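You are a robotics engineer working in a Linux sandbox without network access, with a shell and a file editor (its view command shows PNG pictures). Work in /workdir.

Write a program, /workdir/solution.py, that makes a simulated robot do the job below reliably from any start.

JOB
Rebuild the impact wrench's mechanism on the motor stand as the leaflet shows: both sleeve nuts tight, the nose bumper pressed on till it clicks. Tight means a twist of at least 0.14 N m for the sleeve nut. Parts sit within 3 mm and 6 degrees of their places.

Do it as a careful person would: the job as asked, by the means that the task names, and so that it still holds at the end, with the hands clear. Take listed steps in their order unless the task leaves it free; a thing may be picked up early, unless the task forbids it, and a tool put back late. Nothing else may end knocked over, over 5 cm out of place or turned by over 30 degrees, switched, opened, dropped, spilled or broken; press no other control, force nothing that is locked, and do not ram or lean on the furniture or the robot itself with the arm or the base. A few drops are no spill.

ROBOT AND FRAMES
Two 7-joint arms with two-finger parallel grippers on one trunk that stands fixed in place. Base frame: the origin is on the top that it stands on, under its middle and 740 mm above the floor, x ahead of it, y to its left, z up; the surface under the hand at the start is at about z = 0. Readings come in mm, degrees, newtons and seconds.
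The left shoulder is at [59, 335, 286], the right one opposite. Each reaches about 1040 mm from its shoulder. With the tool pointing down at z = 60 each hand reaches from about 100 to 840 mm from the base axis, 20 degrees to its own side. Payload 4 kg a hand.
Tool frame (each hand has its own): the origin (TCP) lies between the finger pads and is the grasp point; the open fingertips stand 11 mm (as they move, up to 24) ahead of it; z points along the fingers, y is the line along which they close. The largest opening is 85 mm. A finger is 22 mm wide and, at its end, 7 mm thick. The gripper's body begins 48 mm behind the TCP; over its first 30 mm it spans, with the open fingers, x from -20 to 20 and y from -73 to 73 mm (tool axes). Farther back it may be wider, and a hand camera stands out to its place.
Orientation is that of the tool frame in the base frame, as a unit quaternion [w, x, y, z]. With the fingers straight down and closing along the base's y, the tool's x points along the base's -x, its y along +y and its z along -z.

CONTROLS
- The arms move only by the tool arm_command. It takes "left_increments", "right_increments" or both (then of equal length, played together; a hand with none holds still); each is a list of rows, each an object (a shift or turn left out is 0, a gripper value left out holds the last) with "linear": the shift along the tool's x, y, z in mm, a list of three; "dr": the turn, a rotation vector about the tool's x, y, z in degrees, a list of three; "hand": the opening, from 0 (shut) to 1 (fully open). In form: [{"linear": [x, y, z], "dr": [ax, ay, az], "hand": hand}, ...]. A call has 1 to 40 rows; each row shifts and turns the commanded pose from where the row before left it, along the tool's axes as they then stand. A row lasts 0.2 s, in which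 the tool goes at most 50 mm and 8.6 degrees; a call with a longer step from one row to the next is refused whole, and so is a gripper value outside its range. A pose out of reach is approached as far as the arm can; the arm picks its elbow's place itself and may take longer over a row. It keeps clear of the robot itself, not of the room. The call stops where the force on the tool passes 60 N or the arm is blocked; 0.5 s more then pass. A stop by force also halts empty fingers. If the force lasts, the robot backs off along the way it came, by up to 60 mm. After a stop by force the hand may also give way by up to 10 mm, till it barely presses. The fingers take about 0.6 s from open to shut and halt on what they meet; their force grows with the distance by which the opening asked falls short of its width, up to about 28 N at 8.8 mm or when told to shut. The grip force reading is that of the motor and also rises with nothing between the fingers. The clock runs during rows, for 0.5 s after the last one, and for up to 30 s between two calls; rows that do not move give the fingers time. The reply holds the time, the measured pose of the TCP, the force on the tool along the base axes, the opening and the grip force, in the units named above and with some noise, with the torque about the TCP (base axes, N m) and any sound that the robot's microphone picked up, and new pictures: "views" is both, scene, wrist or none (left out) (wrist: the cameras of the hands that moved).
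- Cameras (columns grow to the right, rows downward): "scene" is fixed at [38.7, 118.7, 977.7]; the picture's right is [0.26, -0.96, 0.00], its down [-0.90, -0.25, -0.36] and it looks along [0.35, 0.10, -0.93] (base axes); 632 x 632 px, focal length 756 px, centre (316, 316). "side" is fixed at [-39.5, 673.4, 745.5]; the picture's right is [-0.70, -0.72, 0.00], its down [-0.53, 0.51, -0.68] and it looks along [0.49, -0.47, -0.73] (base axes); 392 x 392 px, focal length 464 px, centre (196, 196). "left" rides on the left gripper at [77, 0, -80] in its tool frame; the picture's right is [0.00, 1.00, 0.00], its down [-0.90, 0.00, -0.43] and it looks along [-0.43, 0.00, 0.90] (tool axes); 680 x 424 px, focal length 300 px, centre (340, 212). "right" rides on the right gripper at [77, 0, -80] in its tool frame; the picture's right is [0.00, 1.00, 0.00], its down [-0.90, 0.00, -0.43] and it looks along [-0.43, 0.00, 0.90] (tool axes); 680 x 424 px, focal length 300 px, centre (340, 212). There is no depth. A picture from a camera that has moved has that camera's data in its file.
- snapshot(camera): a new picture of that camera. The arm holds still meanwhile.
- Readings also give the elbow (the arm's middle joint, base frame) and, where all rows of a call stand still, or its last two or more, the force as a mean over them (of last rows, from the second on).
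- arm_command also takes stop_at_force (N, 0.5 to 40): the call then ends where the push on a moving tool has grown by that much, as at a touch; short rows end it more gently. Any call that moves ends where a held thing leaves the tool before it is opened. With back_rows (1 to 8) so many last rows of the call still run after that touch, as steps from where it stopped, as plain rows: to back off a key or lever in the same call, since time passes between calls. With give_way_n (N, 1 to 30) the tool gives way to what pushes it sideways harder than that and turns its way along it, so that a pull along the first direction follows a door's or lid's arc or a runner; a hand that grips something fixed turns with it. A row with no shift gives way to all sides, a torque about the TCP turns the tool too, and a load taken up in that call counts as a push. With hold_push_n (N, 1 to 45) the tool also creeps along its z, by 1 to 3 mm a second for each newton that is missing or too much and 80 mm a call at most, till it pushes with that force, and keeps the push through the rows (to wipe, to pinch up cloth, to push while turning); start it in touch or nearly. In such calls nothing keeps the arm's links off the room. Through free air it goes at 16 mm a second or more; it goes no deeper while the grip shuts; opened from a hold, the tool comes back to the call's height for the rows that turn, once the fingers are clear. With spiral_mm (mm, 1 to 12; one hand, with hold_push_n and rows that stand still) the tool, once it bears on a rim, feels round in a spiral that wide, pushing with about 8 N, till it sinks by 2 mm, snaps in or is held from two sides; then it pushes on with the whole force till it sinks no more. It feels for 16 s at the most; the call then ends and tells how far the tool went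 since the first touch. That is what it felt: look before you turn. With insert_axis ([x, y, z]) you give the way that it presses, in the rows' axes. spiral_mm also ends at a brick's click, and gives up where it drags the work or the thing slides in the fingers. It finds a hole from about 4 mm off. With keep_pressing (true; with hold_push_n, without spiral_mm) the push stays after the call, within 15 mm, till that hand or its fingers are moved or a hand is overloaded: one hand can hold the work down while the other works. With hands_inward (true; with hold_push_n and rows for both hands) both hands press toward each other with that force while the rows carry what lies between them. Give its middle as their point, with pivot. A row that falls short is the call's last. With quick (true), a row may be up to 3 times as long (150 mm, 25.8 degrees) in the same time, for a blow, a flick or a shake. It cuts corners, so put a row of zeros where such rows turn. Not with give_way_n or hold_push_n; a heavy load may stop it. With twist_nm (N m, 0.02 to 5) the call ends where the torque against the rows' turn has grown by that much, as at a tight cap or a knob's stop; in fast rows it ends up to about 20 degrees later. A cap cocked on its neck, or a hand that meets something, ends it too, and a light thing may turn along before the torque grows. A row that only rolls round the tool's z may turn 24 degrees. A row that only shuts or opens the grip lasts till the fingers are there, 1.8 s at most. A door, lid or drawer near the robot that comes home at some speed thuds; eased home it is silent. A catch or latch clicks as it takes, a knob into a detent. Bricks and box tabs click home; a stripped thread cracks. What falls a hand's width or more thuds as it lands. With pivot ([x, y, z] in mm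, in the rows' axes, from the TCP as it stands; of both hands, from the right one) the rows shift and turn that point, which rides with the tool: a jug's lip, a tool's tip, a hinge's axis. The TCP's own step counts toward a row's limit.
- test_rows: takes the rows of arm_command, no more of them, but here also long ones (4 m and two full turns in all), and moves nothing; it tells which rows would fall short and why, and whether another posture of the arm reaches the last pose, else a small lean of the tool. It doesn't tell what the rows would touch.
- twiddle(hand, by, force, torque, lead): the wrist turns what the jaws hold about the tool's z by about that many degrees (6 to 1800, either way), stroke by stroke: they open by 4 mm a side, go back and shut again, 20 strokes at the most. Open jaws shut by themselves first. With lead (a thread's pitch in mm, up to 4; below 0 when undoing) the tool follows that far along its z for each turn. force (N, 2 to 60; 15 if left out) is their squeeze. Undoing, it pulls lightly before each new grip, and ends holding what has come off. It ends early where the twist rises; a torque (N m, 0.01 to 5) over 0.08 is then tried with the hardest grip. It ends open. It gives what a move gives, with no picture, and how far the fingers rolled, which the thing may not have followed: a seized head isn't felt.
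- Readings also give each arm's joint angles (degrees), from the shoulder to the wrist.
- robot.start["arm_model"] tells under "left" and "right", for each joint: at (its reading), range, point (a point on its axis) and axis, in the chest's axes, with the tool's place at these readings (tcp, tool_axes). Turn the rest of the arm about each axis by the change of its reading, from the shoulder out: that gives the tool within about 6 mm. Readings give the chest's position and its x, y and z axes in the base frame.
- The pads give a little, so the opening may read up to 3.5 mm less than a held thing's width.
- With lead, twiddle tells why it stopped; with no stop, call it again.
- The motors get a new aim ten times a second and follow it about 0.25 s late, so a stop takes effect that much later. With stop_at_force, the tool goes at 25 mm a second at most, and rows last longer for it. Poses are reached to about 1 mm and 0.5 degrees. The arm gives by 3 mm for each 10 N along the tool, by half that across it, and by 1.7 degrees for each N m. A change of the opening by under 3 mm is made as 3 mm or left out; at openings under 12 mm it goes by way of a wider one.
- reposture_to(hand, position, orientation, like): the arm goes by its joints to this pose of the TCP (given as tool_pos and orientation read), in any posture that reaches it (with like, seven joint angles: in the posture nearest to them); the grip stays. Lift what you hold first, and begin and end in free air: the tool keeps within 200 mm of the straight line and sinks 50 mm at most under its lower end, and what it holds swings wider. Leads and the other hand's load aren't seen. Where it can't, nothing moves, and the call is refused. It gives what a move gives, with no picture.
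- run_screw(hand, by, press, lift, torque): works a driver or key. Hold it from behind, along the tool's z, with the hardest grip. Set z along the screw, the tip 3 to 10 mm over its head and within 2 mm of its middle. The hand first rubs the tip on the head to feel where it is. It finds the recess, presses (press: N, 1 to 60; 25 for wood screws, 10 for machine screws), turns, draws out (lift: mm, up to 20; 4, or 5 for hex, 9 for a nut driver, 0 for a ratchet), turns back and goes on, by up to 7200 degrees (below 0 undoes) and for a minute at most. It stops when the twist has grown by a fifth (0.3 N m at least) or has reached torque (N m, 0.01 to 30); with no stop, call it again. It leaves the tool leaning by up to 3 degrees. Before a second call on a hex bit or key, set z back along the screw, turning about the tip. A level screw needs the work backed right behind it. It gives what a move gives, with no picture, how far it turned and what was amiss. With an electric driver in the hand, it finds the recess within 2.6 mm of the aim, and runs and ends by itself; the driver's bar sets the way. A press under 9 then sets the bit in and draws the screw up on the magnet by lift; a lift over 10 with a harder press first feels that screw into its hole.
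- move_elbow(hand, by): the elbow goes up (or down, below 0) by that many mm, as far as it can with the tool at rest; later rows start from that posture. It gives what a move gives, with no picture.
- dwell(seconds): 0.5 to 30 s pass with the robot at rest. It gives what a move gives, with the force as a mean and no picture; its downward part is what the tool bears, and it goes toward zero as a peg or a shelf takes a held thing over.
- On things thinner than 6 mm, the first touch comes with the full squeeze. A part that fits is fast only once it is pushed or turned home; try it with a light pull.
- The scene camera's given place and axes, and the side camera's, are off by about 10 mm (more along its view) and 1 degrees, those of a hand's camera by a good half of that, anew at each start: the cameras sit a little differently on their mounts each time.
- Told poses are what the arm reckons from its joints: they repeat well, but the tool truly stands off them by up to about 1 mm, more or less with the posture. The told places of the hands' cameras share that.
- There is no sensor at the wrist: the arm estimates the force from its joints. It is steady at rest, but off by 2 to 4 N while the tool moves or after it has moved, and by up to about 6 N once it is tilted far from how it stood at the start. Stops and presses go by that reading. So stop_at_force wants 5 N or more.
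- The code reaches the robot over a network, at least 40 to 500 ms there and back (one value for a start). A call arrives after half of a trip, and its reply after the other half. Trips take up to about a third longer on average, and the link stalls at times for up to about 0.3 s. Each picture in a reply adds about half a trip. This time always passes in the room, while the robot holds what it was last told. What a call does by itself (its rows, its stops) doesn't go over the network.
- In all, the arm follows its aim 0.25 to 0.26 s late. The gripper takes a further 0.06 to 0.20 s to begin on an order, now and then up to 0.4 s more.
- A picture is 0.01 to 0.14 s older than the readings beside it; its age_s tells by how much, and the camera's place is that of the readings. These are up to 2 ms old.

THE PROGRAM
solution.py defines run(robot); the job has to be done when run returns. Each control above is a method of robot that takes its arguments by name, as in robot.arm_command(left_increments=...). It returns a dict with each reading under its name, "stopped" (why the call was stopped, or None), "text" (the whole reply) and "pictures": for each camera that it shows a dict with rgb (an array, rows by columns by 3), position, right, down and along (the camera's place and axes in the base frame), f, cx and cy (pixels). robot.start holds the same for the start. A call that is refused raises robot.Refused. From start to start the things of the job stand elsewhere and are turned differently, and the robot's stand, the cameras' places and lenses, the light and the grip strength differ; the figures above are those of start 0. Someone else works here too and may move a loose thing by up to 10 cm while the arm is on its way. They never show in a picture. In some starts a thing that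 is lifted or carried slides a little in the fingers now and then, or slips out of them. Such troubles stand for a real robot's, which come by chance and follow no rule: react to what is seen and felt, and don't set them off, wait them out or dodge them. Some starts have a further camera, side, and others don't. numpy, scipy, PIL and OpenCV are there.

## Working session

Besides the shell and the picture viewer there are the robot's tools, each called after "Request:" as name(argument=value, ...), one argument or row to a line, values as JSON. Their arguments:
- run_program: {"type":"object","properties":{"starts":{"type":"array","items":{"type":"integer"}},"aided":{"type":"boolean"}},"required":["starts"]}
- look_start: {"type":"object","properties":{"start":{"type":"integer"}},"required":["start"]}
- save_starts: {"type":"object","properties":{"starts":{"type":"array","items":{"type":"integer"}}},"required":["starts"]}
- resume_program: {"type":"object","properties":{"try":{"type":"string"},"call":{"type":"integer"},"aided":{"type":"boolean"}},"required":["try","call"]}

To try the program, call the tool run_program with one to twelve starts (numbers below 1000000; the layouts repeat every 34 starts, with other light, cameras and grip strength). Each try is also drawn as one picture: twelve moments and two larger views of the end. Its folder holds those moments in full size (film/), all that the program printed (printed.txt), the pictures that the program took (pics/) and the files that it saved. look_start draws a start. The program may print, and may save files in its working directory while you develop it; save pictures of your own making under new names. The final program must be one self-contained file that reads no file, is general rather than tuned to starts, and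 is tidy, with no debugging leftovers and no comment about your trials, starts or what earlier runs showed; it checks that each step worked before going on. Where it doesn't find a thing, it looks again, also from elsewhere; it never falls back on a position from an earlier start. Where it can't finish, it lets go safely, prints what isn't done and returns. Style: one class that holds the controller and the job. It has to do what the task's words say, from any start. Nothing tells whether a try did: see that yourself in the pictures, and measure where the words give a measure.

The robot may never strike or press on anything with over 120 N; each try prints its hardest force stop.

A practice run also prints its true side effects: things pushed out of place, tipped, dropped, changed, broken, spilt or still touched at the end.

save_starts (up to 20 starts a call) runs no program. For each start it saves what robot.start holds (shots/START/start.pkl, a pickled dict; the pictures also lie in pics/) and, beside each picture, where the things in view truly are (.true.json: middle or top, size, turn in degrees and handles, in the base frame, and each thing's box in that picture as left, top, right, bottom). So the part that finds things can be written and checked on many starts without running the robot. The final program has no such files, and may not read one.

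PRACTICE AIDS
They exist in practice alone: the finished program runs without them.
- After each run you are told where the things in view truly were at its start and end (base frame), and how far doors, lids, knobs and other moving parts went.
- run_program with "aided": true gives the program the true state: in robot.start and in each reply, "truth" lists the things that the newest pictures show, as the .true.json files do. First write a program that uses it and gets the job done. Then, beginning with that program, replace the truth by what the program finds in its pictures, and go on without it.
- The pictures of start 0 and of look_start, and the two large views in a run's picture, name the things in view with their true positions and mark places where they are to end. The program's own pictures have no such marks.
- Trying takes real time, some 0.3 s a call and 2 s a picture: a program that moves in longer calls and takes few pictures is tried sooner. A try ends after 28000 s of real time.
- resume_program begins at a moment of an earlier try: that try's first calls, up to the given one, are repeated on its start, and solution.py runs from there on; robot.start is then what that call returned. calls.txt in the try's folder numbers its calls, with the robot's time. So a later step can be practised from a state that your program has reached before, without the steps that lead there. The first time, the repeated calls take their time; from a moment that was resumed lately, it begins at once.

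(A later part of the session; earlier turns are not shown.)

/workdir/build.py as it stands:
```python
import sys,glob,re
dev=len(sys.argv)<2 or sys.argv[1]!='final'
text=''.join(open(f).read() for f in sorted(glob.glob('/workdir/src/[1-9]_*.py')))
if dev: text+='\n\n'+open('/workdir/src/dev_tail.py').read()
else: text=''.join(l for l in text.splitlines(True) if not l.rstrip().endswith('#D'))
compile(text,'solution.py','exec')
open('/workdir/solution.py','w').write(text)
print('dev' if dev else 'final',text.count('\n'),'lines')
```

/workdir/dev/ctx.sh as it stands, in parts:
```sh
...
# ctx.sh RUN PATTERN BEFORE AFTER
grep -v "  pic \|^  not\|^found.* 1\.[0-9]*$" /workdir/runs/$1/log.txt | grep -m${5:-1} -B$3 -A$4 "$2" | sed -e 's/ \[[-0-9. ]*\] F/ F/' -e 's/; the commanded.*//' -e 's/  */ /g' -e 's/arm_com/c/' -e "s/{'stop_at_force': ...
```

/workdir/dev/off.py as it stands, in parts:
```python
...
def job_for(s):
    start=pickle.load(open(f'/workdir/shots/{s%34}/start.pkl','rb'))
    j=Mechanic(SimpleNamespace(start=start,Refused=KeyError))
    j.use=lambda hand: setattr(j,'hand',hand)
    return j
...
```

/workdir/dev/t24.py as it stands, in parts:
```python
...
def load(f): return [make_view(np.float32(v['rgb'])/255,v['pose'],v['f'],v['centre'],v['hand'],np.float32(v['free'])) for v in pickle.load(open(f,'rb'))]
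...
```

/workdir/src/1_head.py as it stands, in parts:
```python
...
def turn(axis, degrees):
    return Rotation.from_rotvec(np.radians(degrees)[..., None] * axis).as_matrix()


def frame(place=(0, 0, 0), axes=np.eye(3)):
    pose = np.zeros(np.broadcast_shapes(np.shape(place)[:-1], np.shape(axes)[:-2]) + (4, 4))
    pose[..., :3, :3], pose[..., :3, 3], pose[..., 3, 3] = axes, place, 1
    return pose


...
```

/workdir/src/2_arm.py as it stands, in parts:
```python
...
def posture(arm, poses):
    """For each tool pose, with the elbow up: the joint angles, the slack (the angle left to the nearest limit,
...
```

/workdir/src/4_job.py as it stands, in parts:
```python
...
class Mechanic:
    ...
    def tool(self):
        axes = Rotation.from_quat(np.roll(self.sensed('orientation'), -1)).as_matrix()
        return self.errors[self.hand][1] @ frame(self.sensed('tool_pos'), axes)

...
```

View /workdir/pics/m.png

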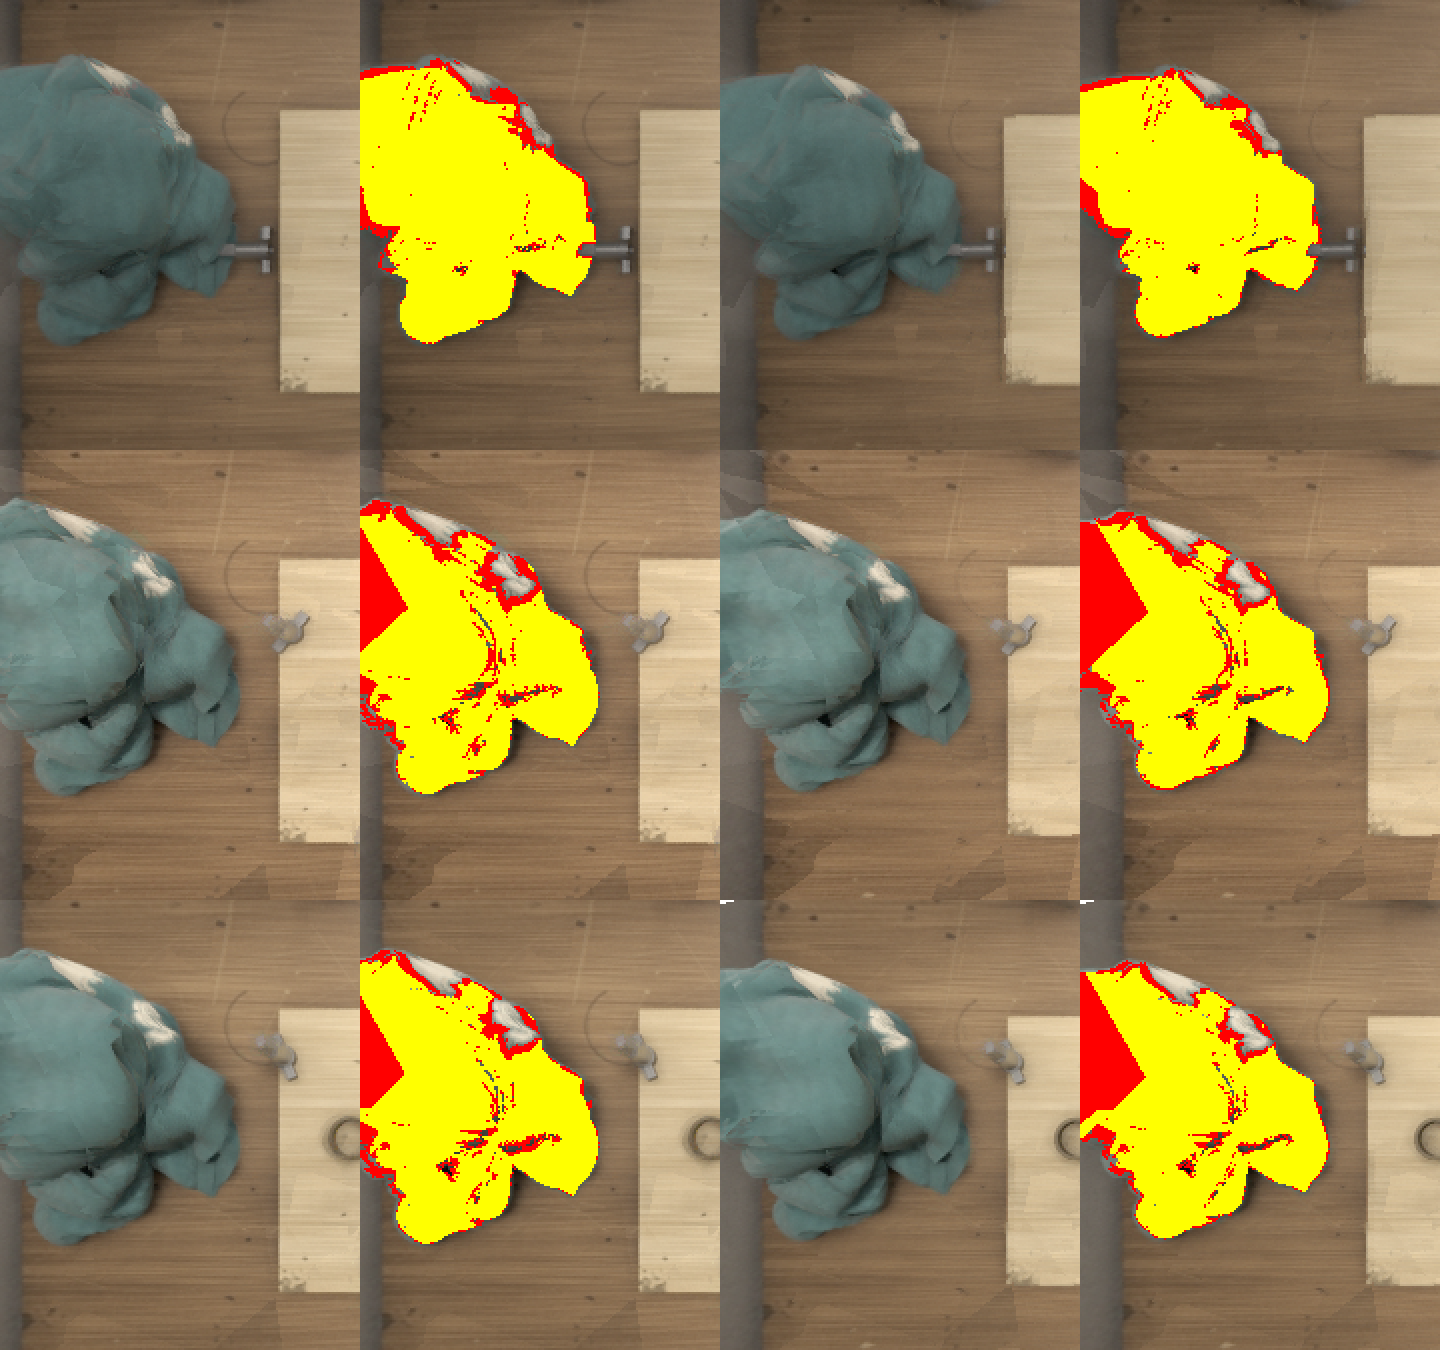

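```bash
cd /workdir; cat > solution.py <<'E'
import numpy as np
from scipy.spatial.transform import Rotation as R
def run(robot):
    def show(t,r): print(t, np.round(r['right_tool_pos']), np.round(r['right_joint angles']), np.round(r['right_elbow']), r['stopped'])
    def home():
        return robot.reposture_to(hand='right', position=[250,-380,260], orientation=[0,0,1,0], like=[10,-10,0,125,0,65,100])
    show('home',home())
    show('roll8 x15',robot.arm_command(right_increments=[{'dr':[0,0,8]}]*15))
    show('back',robot.arm_command(right_increments=[{'dr':[0,0,-8]}]*15))
    show('home',home())
    show('roll-8 x15',robot.arm_command(right_increments=[{'dr':[0,0,-8]}]*15))
    show('home',home())
    show('roll-20 x6',robot.arm_command(right_increments=[{'dr':[0,0,-20]}]*6))
    show('home',home())
    show('roll20 x6',robot.arm_command(right_increments=[{'dr':[0,0,20]}]*6))
    show('home',home())
    show('mixed -8',robot.arm_command(right_increments=[{'dr':[0,0,-8],'linear':[0,0,1]}]*15))
    show('up',robot.move_elbow(hand='right',by=100))
    show('home',home())
    show('mixed 8',robot.arm_command(right_increments=[{'dr':[0,0,8],'linear':[0,0,1]}]*15))
    show('up',robot.move_elbow(hand='right',by=100))
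    show('home',home())
E
head -5 runs/027_start34/calls.txt | cut -c1-200
```

```text
1 13.0 s reposture_to
2 15.8 s reposture_to
3 18.7 s reposture_to
4 18.9 s snapshot
5 20.5 s reposture_to
```

Request:
resume_program(
  try="runs/027_start34",
  call=2,
)

```text
start 34: the program ran to its end; ended at 52 s after 16 calls; force stops 0; side effects: none; picture: runs/028_start34/film.png
truly, at the start (base frame, mm): motor stand middle [369.0, 150.0, 57.0], turned 170.0 degrees; sun gear middle [279.0, 449.0, 18.0], turned 45.0 degrees; planet gear middle [146.0, 383.0, 6.0], turned -17.0 degrees; planet gear middle [295.0, 245.0, 18.0], turned -115.0 degrees; planet gear middle [238.0, 343.0, 18.0], turned 1.0 degrees; ring gear middle [360.0, 290.0, 18.0], turned 136.0 degrees; cam shaft middle [399.0, 377.0, 43.0], turned 25.0 degrees; spring seat middle [264.0, 394.0, 19.0], turned -150.0 degrees; hammer spring middle [466.0, 340.0, 23.0], turned -104.0 degrees; impact hammer middle [533.0, 419.0, 14.0], turned -106.0 degrees; square drive anvil middle [238.0, -116.0, 37.0], turned -170.0 degrees; bronze bushing middle [213.0, -4.0, 13.0], turned -95.0 degrees; hammer case middle [446.0, -26.0, 60.0], turned -90.0 degrees; sleeve nut middle [358.0, 24.0, 55.0], turned -90.0 degrees; sleeve nut middle [358.0, -46.0, 55.0], turned -90.0 degrees; nose bumper middle [305.0, -7.0, 19.0], turned -138.0 degrees
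truly, at the end (base frame, mm): motor stand middle [369.0, 150.0, 57.0], turned 170.0 degrees; sun gear middle [279.0, 449.0, 18.0], turned 45.0 degrees; planet gear middle [146.0, 383.0, 6.0], turned -17.0 degrees; planet gear middle [295.0, 245.0, 18.0], turned -115.0 degrees; planet gear middle [238.0, 343.0, 18.0], turned 1.0 degrees; ring gear middle [360.0, 290.0, 18.0], turned 136.0 degrees; cam shaft middle [399.0, 377.0, 43.0], turned 25.0 degrees; spring seat middle [264.0, 394.0, 19.0], turned -150.0 degrees; hammer spring middle [466.0, 340.0, 23.0], turned -104.0 degrees; impact hammer middle [533.0, 419.0, 14.0], turned -106.0 degrees; square drive anvil middle [238.0, -116.0, 37.0], turned -170.0 degrees; bronze bushing middle [213.0, -4.0, 13.0], turned -95.0 degrees; hammer case middle [446.0, -26.0, 60.0], turned -90.0 degrees; sleeve nut middle [358.0, 24.0, 55.0], turned -90.0 degrees; sleeve nut middle [358.0, -46.0, 55.0], turned -90.0 degrees; nose bumper middle [305.0, -7.0, 19.0], turned -138.0 degrees
opped (right hand): the arm was blocked (upper arm on something outside); the commanded pose is now the measured one
roll8 x15 [ 330. -283.  337.] [ 38. -10.  17. 110.  11.  75.  32.] [  10. -376.  701.] None
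back [ 330. -283.  337.] [ 60. -12.  33. 110.  15.  76. 146.] [  23. -406.  698.] None
home [ 324. -294.  327.] [ 60. -12.  34. 112.  16.  76. 147.] [  23. -407.  698.] stopped (right hand): the arm was blocked (upper arm on something outside); the commanded pose is now the measured one
roll-8 x15 [ 325. -296.  326.] [ 63. -12.  37. 112.  17.  76. 164.] [  28. -407.  698.] stopped in row 4 (right hand): the arm was blocked (upper arm on something outside); the commanded pose is now the measured one
home [ 320. -303.  319.] [ 63. -12.  37. 113.  17.  76. 164.] [  28. -407.  698.] stopped (right hand): the arm was blocked (upper arm on something outside); the commanded pose is now the measured one
roll-20 x6 [ 321. -305.  317.] [ 66. -12.  40. 113.  18.  77. 168.] [  34. -407.  699.] stopped in row 1 (right hand): the arm was blocked (upper arm on something outside); the commanded pose is now the measured one
home [ 314. -313.  309.] [ 66. -12.  41. 115.  19.  76. 166.] [  34. -407.  699.] stopped (right hand): the arm was blocked (upper arm on something outside); the commanded pose is now the measured one
roll20 x6 [ 315. -312.  310.] [-13.  -8. -25. 113.   8.  73.  63.] [   2. -323.  703.] None
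home [ 274. -361.  316.] [ 30. -20.  16. 121.  16.  74. 111.] [ -61. -406.  682.] stopped (right hand): the arm was blocked (upper arm on something outside); the commanded pose is now the measured one
mixed -8 [ 274. -365.  316.] [ 25. -20.  13. 121.  16.  73. 115.] [ -63. -395.  683.] stopped in row 2 (right hand): the arm was blocked (upper arm on something outside); the commanded pose is now the measured one
up [ 273. -365.  316.] [ 25. -20.  14. 121.  16.  73. 115.] [ -64. -395.  683.] None
home [ 270. -368.  313.] [ 24. -20.  14. 122.  15.  73. 121.] [ -67. -394.  682.] stopped (right hand): the arm was blocked (upper arm on something outside); the commanded pose is now the measured one
mixed 8 [ 272. -371.  298.] [ -7. -18.  -5. 123.   7.  67.  15.] [ -70. -320.  686.] None
up [ 272. -370.  298.] [ -7. -18.  -5. 124.   7.  67.  15.] [ -70. -320.  686.] None
home [ 255. -379.  298.] [ 19. -23.  16. 125.  13.  70.  79.] [ -89. -389.  675.] stopped (right hand): the arm was blocked (upper arm on something outside); the commanded pose is now the measured one
```

```bash
cd /workdir; python3 build.py; grep -v "  pic \|^  not" runs/027_start36/log.txt | grep -B14 -A22 "steps farther" | sed -e 's/; the commanded.*//' -e 's/  */ /g' -e 's/arm_com/c/' -e "s/{'stop_at_force': 7}/feel/" -e 's/ j \[[-0-9, ]*\]//' | cut -c1-170
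```

```text
dev 1671 lines
stand [ 0.1 0.34 -0. -0. 0. -0.15] 0.67
 > 724.9 r c 5 feel [381.8 -49.1 321.2] [ 0.8 -13. 5.8 0.4 -0.9 6.3] F [0.7, 1.2, -0.9] Tz 0.1 w 33.5 27.7 
travel [380.98 -36.16 315.37] 321 False
 > 725.8 r c 1 [381.9 -49.1 320.7] [ 0.9 -13. -0.5 0.4 -0.9 5.8] F [0.5, 0.5, -0.4] Tz 0.25 w 33.5 27.7 
 > 726.9 r move_el 0 {'by': 100} [381.9 -49.1 320.8] [0. 0. 0.1 0. 0. 0. ] F [0.5, 0.5, -0.4] Tz 0.24 w 33.5 27.6 
 > 727.9 r c 1 [381.4 -49.7 319.8] [ 0.4 -13.6 4.4 0.4 -0.9 5.8] F [0.3, 0.3, -0.1] Tz 0.17 w 33.5 28.0 
in hand [ 0.08 0.05 -0. 0. 0. 0.05] 0.32
 slid? [ 0.34 0.01 -1.02 0.01 -0.09 -0.05] 0.39 False
stand [ 0.18 0.04 0. -0. 0. 0.01] 0.66
travel [381.21 -36.19 314.37] 320 False
 > 729.5 r c 1 [381.5 -49.8 319.3] [ 0.3 -13.6 -0.5 0.8 -1.1 5.7] F [-0.3, 0.3, -0.5] Tz 0.08 w 33.5 28.0 
 > 730.5 r move_el 0 {'by': 100} [381.4 -49.8 319.5] [-0.1 0. 0.2 0. 0. 0. ] F [-0.4, 0.3, -0.6] Tz 0.09 w 33.5 27.5 
 > 731.5 r c 1 [381. -50.7 317.9] [ -0.2 -14.5 3.5 0.8 -1.1 5.3] F [-0.8, 0.7, -0.8] Tz 0.12 w 33.5 28.0 
 > 732.4 r c 40 feel [381. -50.6 317.3] [ -0.1 -14.4 112.9 0.8 -1.1 5.3] F [-0.9, 0.6, -0.8] Tz 0.07 w 33.5 27.8 
!!! row 1 steps farther than a row can; nothing moved 
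travel [ 505.44 -496.93 140.61] 337 True
 > 733.8 r c 1 [380.7 -53. 326.7] [ -0.3 -2.4 -10.6 0.1 -0. 0. ] F [-0.3, -0.9, -1.1] Tz 0.02 w 33.5 28.0 
 > 734.7 r c 20 [380.8 -55.6 325.5] [-99.7 352.5 -9.7 -2.7 -2. 155.6] F [2.0, 0.6, -1.3] Tz -0.11 w 33.5 27.7 
 > 738.6 r c 21 [ 473.1 -381.2 333.9] [-32.3 115.7 -3.4 0.3 -0.1 -43.5] F [-0.4, -0.7, 0.6] Tz -0.04 w 0.0 22.2 stopped in row 16 (right hand): the held thing left the to
!!! it slipped out of the fingers 
 > 740.3 r c 3 [ 473.1 -381.2 334.1] [ 0. 0. 0.2 -0.1 -0.1 -0. ] F [0.0, -0.5, 0.6] Tz -0.04 w 40.0 0.1 
travel [ 442.93 -363.79 154.71] 334 True
 > 745.1 r c 20 [ 452.2 -369.1 333.9] [-0.1 0.1 -0. -0.1 -0.1 0.2] F [1.0, 0.4, 0.2] Tz -0.13 w 40.0 0.1 
 > 747.7 r c 9 [ 442.6 -363.6 333.9] [-0.3 0.2 -0. -0.1 -0.2 0.1] F [1.7, -0.3, 0.2] Tz -0.05 w 40.0 0.1 
 > 750.2 r c 9 [ 442.7 -364.3 155. ] [-0.2 -0.5 0.3 -0. -0.1 -0.1] F [-0.5, -0.5, 1.1] Tz 0.09 w 40.0 0.2 
travel [ 473.11 -346.36 154.71] 155 False
 > 753.0 r c 8 [ 472.9 -346.1 155. ] [-0.2 0.2 0.2 -0.1 0.1 0.2] F [-0.3, -1.1, -0.1] Tz 0.08 w 40.0 0.2 
 > 754.4 r move_el 0 {'by': 100} [ 473.5 -346. 155.2] [ 0.4 0.3 0.4 0. -0. 0.1] F [0.2, -0.5, -0.2] Tz 0.06 w 40.0 0.1 
travel [ 507.96 -381.21 154.71] 155 False
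 > 757.9 r c 12 [ 507.7 -381.6 154.7] [-0.3 -0.4 -0.1 0.3 0.1 -0.2] F [-1.1, -1.3, -0.7] Tz 0.22 w 40.0 0.0 
 > 759.8 r move_el 0 {'by': 100} [ 507.8 -381.6 155.1] [-0.1 -0.4 0.3 0.2 -0.1 0. ] F [-0.5, -0.7, -0.5] Tz 0.04 w 40.0 0.1 
travel [ 473.11 -416.06 154.71] 155 False
 > 763.3 r c 12 [ 473.1 -416.4 155.1] [ 0. -0.3 0.3 0.1 -0.1 0.2] F [-0.3, -0.6, -0.9] Tz -0.01 w 40.0 0.0 
 > 765.1 r move_el 0 {'by': 100} [ 473. -416.4 154.8] [-0.1 -0.3 -0.1 0.2 0. -0. ] F [0.6, -0.5, -0.7] Tz 0.08 w 40.0 0.1 
found hammer case [ 465.3 -352.1 60. ] 0 0.8
plan hammer case right True pitch 0 pick 0 w 33 45 merit 13.6
 > 772.9 r c 3 [ 472.8 -416.4 154.6] [-0.3 -0.3 -0.3 0.1 0. -0.1] F [0.5, -0.5, -0.7] Tz 0.09 w 45.0 0.1 
```

```bash
cd /workdir; grep -v "  pic \|^  not" runs/027_start36/log.txt | grep -B34 -A4 "steps farther" | sed -e 's/; the commanded.*//' -e 's/  */ /g' -e 's/arm_com/c/' -e "s/{'stop_at_force': 7}/feel/" -e 's/ F \[.*Tz [-0-9.]*//' | cut -c1-170; python3 - <<'E'
import pickle,glob
s=pickle.load(open(sorted(glob.glob('/workdir/shots/*/start.pkl'))[0],'rb'))
print(s['arm_model']['right']['range'], s.keys())
E
grep -n "^board" runs/027_start36/log.txt; grep -n " 72[0-9]\.[0-9] s" runs/027_start36/calls.txt
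```

```text
 > 696.6 r repostu 0 [ 329.7 -330.2 379.8] [-0.3 -0.2 -0.2 0. -0.3 -0.2] w 33.2 0.1 j [2, -6, 2, 99, 0, 87, 90] 
 > 698.1 r c 3 [ 329.9 -330.3 379.9] [-0.1 -0.3 -0.1 0. -0.3 -0.1] w 45.3 0.0 j [2, -6, 2, 99, 0, 87, 90] 
travel [ 465.49 -229.46 181.69] 380 False
 > 701.6 r c 14 [ 466. -229.2 379.5] [ 0.5 0.2 -0.5 0. 0.1 0. ] w 45.3 0.2 j [14, 14, 0, 76, 0, 89, -34] 
 > 704.4 r c 10 [ 465.6 -229.4 182. ] [0.1 0. 0.3 0. 0.1 0.3] w 45.3 0.1 j [14, 23, 0, 103, 0, 55, -34] 
sight hammer case [ 0.62 0.08 0.01 -0. 0. -0.07] 0.92 0.92
 > 706.2 r c 3 [ 466.1 -229.2 143.9] [-0. 0.2 0.2 0. 0.1 0.3] w 45.3 0.1 j [14, 26, 0, 106, 0, 48, -34] 
 > 708.6 r c 8 feel [ 466. -229.3 121.5] [-0.1 0.1 -0.2 0. 0.1 0.3] w 45.3 0.1 j [14, 28, 0, 108, 0, 44, -34] 
 > 710.1 r c 3 [ 466. -229.2 121.5] [-0.1 0.2 -0.2 0. 0.1 -0.2] w 33.5 27.5 j [14, 28, 0, 108, 0, 44, -34] 
in hand [-0.24 -0.06 -0. 0. 0. -0.16] 0.27
 > 711.8 r c 3 [ 466.2 -229.2 142.3] [ 0.1 0.1 0.6 0. 0.1 -0.2] w 33.5 28.5 j [14, 26, 0, 106, 0, 48, -34] 
placing 0 3.8
travel [380.71 -36.45 332.37] 332 False
 > 714.0 r c 7 [ 465.9 -229.4 332. ] [-0.2 -0.1 -0.4 0. 0.1 -0.1] w 33.5 27.9 j [14, 15, 0, 84, 0, 81, -34] 
 > 719.3 r c 20 [392.1 -61.1 331.8] [ 0.3 0.5 -0.6 0.1 -0.2 0.1] w 33.5 27.9 j [89, 39, 95, 85, -40, 97, -175] 
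 > 720.6 r c 3 [384.2 -47.1 330.6] [ 3.5 -10.7 -1.8 0.2 -0.2 8.3] w 33.5 27.7 j [84, 59, 119, 84, -58, 118, -175] 
 > 721.6 r move_el 0 {'by': 100} [384.2 -47.1 330.8] [0. 0. 0.2 0. 0. 0. ] w 33.5 27.9 j [84, 59, 119, 84, -58, 117, -175] 
 > 722.6 r c 2 [384.2 -47.1 330.2] [ 3.5 -10.7 -2.2 0.4 -0.2 7.9] w 33.5 27.5 j [84, 59, 119, 84, -58, 118, -176] 
in hand [ 0.19 -0.03 -0. 0. 0.01 0.04] 0.31
 slid? [ 0.53 -0.01 -1.07 0.01 -0.09 0.01] 0.4 False
stand [ 0.1 0.34 -0. -0. 0. -0.15] 0.67
 > 724.9 r c 5 feel [381.8 -49.1 321.2] [ 0.8 -13. 5.8 0.4 -0.9 6.3] w 33.5 27.7 j [84, 60, 120, 87, -59, 117, -176] 
travel [380.98 -36.16 315.37] 321 False
 > 725.8 r c 1 [381.9 -49.1 320.7] [ 0.9 -13. -0.5 0.4 -0.9 5.8] w 33.5 27.7 j [84, 60, 121, 87, -59, 117, -176] 
 > 726.9 r move_el 0 {'by': 100} [381.9 -49.1 320.8] [0. 0. 0.1 0. 0. 0. ] w 33.5 27.6 j [84, 60, 121, 87, -59, 117, -176] 
 > 727.9 r c 1 [381.4 -49.7 319.8] [ 0.4 -13.6 4.4 0.4 -0.9 5.8] w 33.5 28.0 j [84, 61, 121, 87, -59, 117, -176] 
in hand [ 0.08 0.05 -0. 0. 0. 0.05] 0.32
 slid? [ 0.34 0.01 -1.02 0.01 -0.09 -0.05] 0.39 False
stand [ 0.18 0.04 0. -0. 0. 0.01] 0.66
travel [381.21 -36.19 314.37] 320 False
 > 729.5 r c 1 [381.5 -49.8 319.3] [ 0.3 -13.6 -0.5 0.8 -1.1 5.7] w 33.5 28.0 j [84, 61, 121, 88, -59, 118, -175] 
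 > 730.5 r move_el 0 {'by': 100} [381.4 -49.8 319.5] [-0.1 0. 0.2 0. 0. 0. ] w 33.5 27.5 j [84, 61, 121, 88, -59, 118, -175] 
 > 731.5 r c 1 [381. -50.7 317.9] [ -0.2 -14.5 3.5 0.8 -1.1 5.3] w 33.5 28.0 j [84, 61, 122, 88, -59, 117, -175] 
 > 732.4 r c 40 feel [381. -50.6 317.3] [ -0.1 -14.4 112.9 0.8 -1.1 5.3] w 33.5 27.8 j [84, 61, 122, 88, -59, 117, -175] 
!!! row 1 steps farther than a row can; nothing moved 
travel [ 505.44 -496.93 140.61] 337 True
 > 733.8 r c 1 [380.7 -53. 326.7] [ -0.3 -2.4 -10.6 0.1 -0. 0. ] w 33.5 28.0 j [84, 60, 122, 87, -59, 118, -176] 
 > 734.7 r c 20 [380.8 -55.6 325.5] [-99.7 352.5 -9.7 -2.7 -2. 155.6] w 33.5 27.7 j [85, 60, 122, 88, -59, 117, -175] 
 > 738.6 r c 21 [ 473.1 -381.2 333.9] [-32.3 115.7 -3.4 0.3 -0.1 -43.5] w 0.0 22.2 j [40, 24, 72, 86, -24, 86, -42] stopped in row 16 (right hand): the held thing left th
[[-175.0, 175.0], [-126.0, 126.0], [-175.0, 175.0], [2.0, 145.0], [-175.0, 175.0], [-117.0, 117.0], [-175.0, 175.0]] dict_keys(['stopped', 'text', 'clock', 'left_tool_pos', 'left_orientation', 'left_ft_force', 'left_wrist_torque', 'left_width', 'left_gripper_force', 'left_joint angles', 'left_elbow', 'right_tool_pos', 'right_orientation', 'right_ft_force', 'right_wrist_torque', 'right_width', 'right_gripper_force', 'right_joint angles', 'right_elbow', 'chest position', 'chest axes', 'pictures', 'arm_model'])
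34:board [365.6  -36.98  -0.  ]
390:390 720.6 s arm_command
391:391 721.6 s move_elbow
392:392 722.6 s arm_command
393:393 722.8 s snapshot
394:394 724.9 s arm_command
395:395 725.8 s arm_command
396:396 726.9 s move_elbow
397:397 727.9 s arm_command
398:398 728.2 s snapshot
399:399 729.5 s arm_command
```

```bash
cd /workdir; cat dev/t21.py | head -40; cat dev/t1.py | head -50; grep -n "pic " runs/027_start36/log.txt | awk -F: '$1>0' | sed -n '80,100p' | tr '\n' ' '; grep -n "placing 0 3.8" runs/027_start36/log.txt
```

```text
import sys; args=sys.argv[1:]; sys.argv[1:]=['lib']
exec(open('/workdir/dev/t8.py').read())
j=load_map('/workdir/'+args[0])
for step in STEPS:
    x=j.nearest(step)
    if args[1] in step.kind.name and (len(args)<3 or norm(x.pose[:2,3]-eval(args[2]))<20): break
    j.miss(x); x.pose=j.stand.pose@frame(step.place); j.built.append(x)
print(x.pose.round(2))
for h in SIDE:
    j.hand=h
    for width,grips,merits in slanting_grips(x):
        tools=x.pose@grips
        slack=np.minimum.reduce([j.slack(backed(tools,w)) for w in (0,STANDOFF)]+[j.slack(raised(tools,50))])
        room=np.concatenate([np.minimum.reduce([j.room(backed(tools[k:k+100],w),s,x) for w,s in((0,width),(0,width+7),(15,width+7),(STANDOFF,width+7))]) for k in range(0,len(tools),100)])
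        print(h,width,len(grips),'slack ok',(slack>3).sum(),'room ok',(room>2.5).sum(),'both',((slack>3)&(room>2.5)).sum())
        k=np.flatnonzero(room>2.5); k=k[np.argsort(-slack[k])][:4]
        for i in k: print('   ',round(180-tilt_of(grips[i])),round(180-tilt_of(tools[i])),slack[i].round(1),room[i].round(1),posture(j.arms[h],tools[i:i+1]).joints[0].round(),merits[i].round(1))
        k=np.flatnonzero(slack>3); k=k[np.argsort(-room[k])][:4]
        for i in k: print('   r',round(180-tilt_of(grips[i])),round(180-tilt_of(tools[i])),slack[i].round(1),room[i].round(1),posture(j.arms[h],tools[i:i+1]).joints[0].round(),merits[i].round(1))
exec(open('/workdir/dev/off.py').read())
VERB[0]=False
for d in sys.argv[1:]:
    d='/workdir/'+d; s=start_of(d); V=survey_of(d); j=job_for(s); t=time.time()
    j.find_board(V)
    j.locate(V,j.board[:2,3],480); T=truth(s)
    pickle.dump(([(x.kind.name,x.pose,x.merit) for x in j.things()],j.hues,j.board,[p for _,p in j.fixtures]),open(d+'/map.pkl','wb'))
    print('start',s,'time',round(time.time()-t),'missing',[k.name for k in j.missing()],'low',[(x.kind.name,round(float(x.merit),2)) for x in j.things() if x.merit<.9],flush=True)
    for x in j.things():
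        c=apply(x.pose,x.kind.shape.middle); tt=min((t for t in T if x.kind.name in t['name']),key=lambda t:norm(t['centre']-c))
        if norm(tt['centre']-c)>2.5 or abs(tt['tilt']%180-tilt_of(x.pose))>4: print('   off',x.kind.name,c-tt['centre'],tt['tilt'],round(tilt_of(x.pose)),round(x.merit,2))
547:  pic 081_hand 549:  pic 082_stand 557:  pic 083_sits 567:  pic 084_sight 572:  pic 085_hand 579:  pic 086_hand 595:  pic 087_sight 600:  pic 088_hand 608:  pic 089_hand 610:  pic 090_stand 615:  pic 091_hand 617:  pic 092_stand 625:  pic 093_sits 638:  pic 094_sight 643:  pic 095_hand 654:  pic 096_hand 656:  pic 097_stand 664:  pic 098_hand 666:  pic 099_stand 699:  pic 101_sight 704:  pic 102_hand 645:placing 0 3.8
```

```bash
cd /workdir; cat dev/off.py; cat > /tmp/q.py <<'E'
exec(open('/workdir/dev/off.py').read())
j=job_for(2)
D=pickle.load(open('/workdir/runs/027_start36/096_hand.pk','rb'))
S=pickle.load(open('/workdir/runs/027_start36/097_stand.pk','rb'))
cam=S['view']['pose']; tool=cam@inverse(D['view']['pose'])
print(tool.round(2))
arm=j.arms['right']
for yaw in (0,-8,8,180):
    t=frame([380.7,-36.45,332],turn(Z,yaw)@tool[:3,:3]); p=posture(arm,t[None]); print(yaw,p.joints.round(),p.slack)
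E
python3 /tmp/q.py
```

```text
import sys,os,pickle,glob,json,time
os.makedirs('/tmp/off',exist_ok=True); os.chdir('/tmp/off')
exec(open('/workdir/solution.py').read())
VERB=[True]
def log(*a):
    if VERB[0]: print(*a)
def show(*a,**k): pass
def keep_views(*a): pass
def unslim(D): return make_view(np.float32(D['rgb'])/255,D['pose'],D['f'],D['centre'],D['hand'],np.float32(D['free']))
def truth(s): 
    out={}
    for f in sorted(glob.glob(f'/workdir/shots/{s%34}/pics/*.true.json')):
        for t in json.load(open(f))['things']: out[(t['name'],tuple(t['centre']))]=t
    return list(out.values())
def old_survey(d):
    V=[]
    P,mounts,spots=pickle.load(open(d+'/ba.pk','rb'))
    for h in('right','left'):
        for k in range(12):
            c=pickle.load(open(f'{d}/{h}{k}.pkl','rb'))['pic']
            free=np.zeros((424,680),np.float32); free[3:-3,3:-3]=1; free[262:,:250]=0; free[262:,430:]=0
            V.append(make_view(np.float32(c['rgb'])/255,P[len(V)],300.4,np.array([339.5,211.5]),h,free))
    return V
def survey_of(d):
    f=glob.glob(d+'/001_survey.pk')
    return [unslim(D) for D in pickle.load(open(f[0],'rb'))] if f else old_survey(d)
def job_for(s):
    start=pickle.load(open(f'/workdir/shots/{s%34}/start.pkl','rb'))
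    j=Mechanic(SimpleNamespace(start=start,Refused=KeyError))
    j.use=lambda hand: setattr(j,'hand',hand)
    return j
def start_of(d): return int(d.split('start')[1])
def save(ims,cols,out='/workdir/pics/m.png'):
    h=max(i.shape[0] for i in ims);w=max(i.shape[1] for i in ims)
    W=np.zeros((h*((len(ims)+cols-1)//cols),w*cols,3),np.uint8)
    for k,i in enumerate(ims): W[(k//cols)*h:(k//cols)*h+i.shape[0],(k%cols)*w:(k%cols)*w+i.shape[1]]=i
    cv2.imwrite(out,W[:,:,::-1])
[[ -0.98   0.21   0.   384.19]
 [  0.21   0.98   0.   -47.54]
 [ -0.     0.    -1.   330.34]
 [  0.     0.     0.     1.  ]]
0 [[ 42.  17.  -0.  82.   0.  81. 125.]] [35.91]
-8 [[ 43.  17.  -0.  82.   0.  81. 117.]] [35.9]
8 [[ 42.  17.  -0.  82.  -0.  81. 133.]] [35.91]
180 [[ 42.  17.  -0.  81.  -0.  82. -55.]] [35.1]
```

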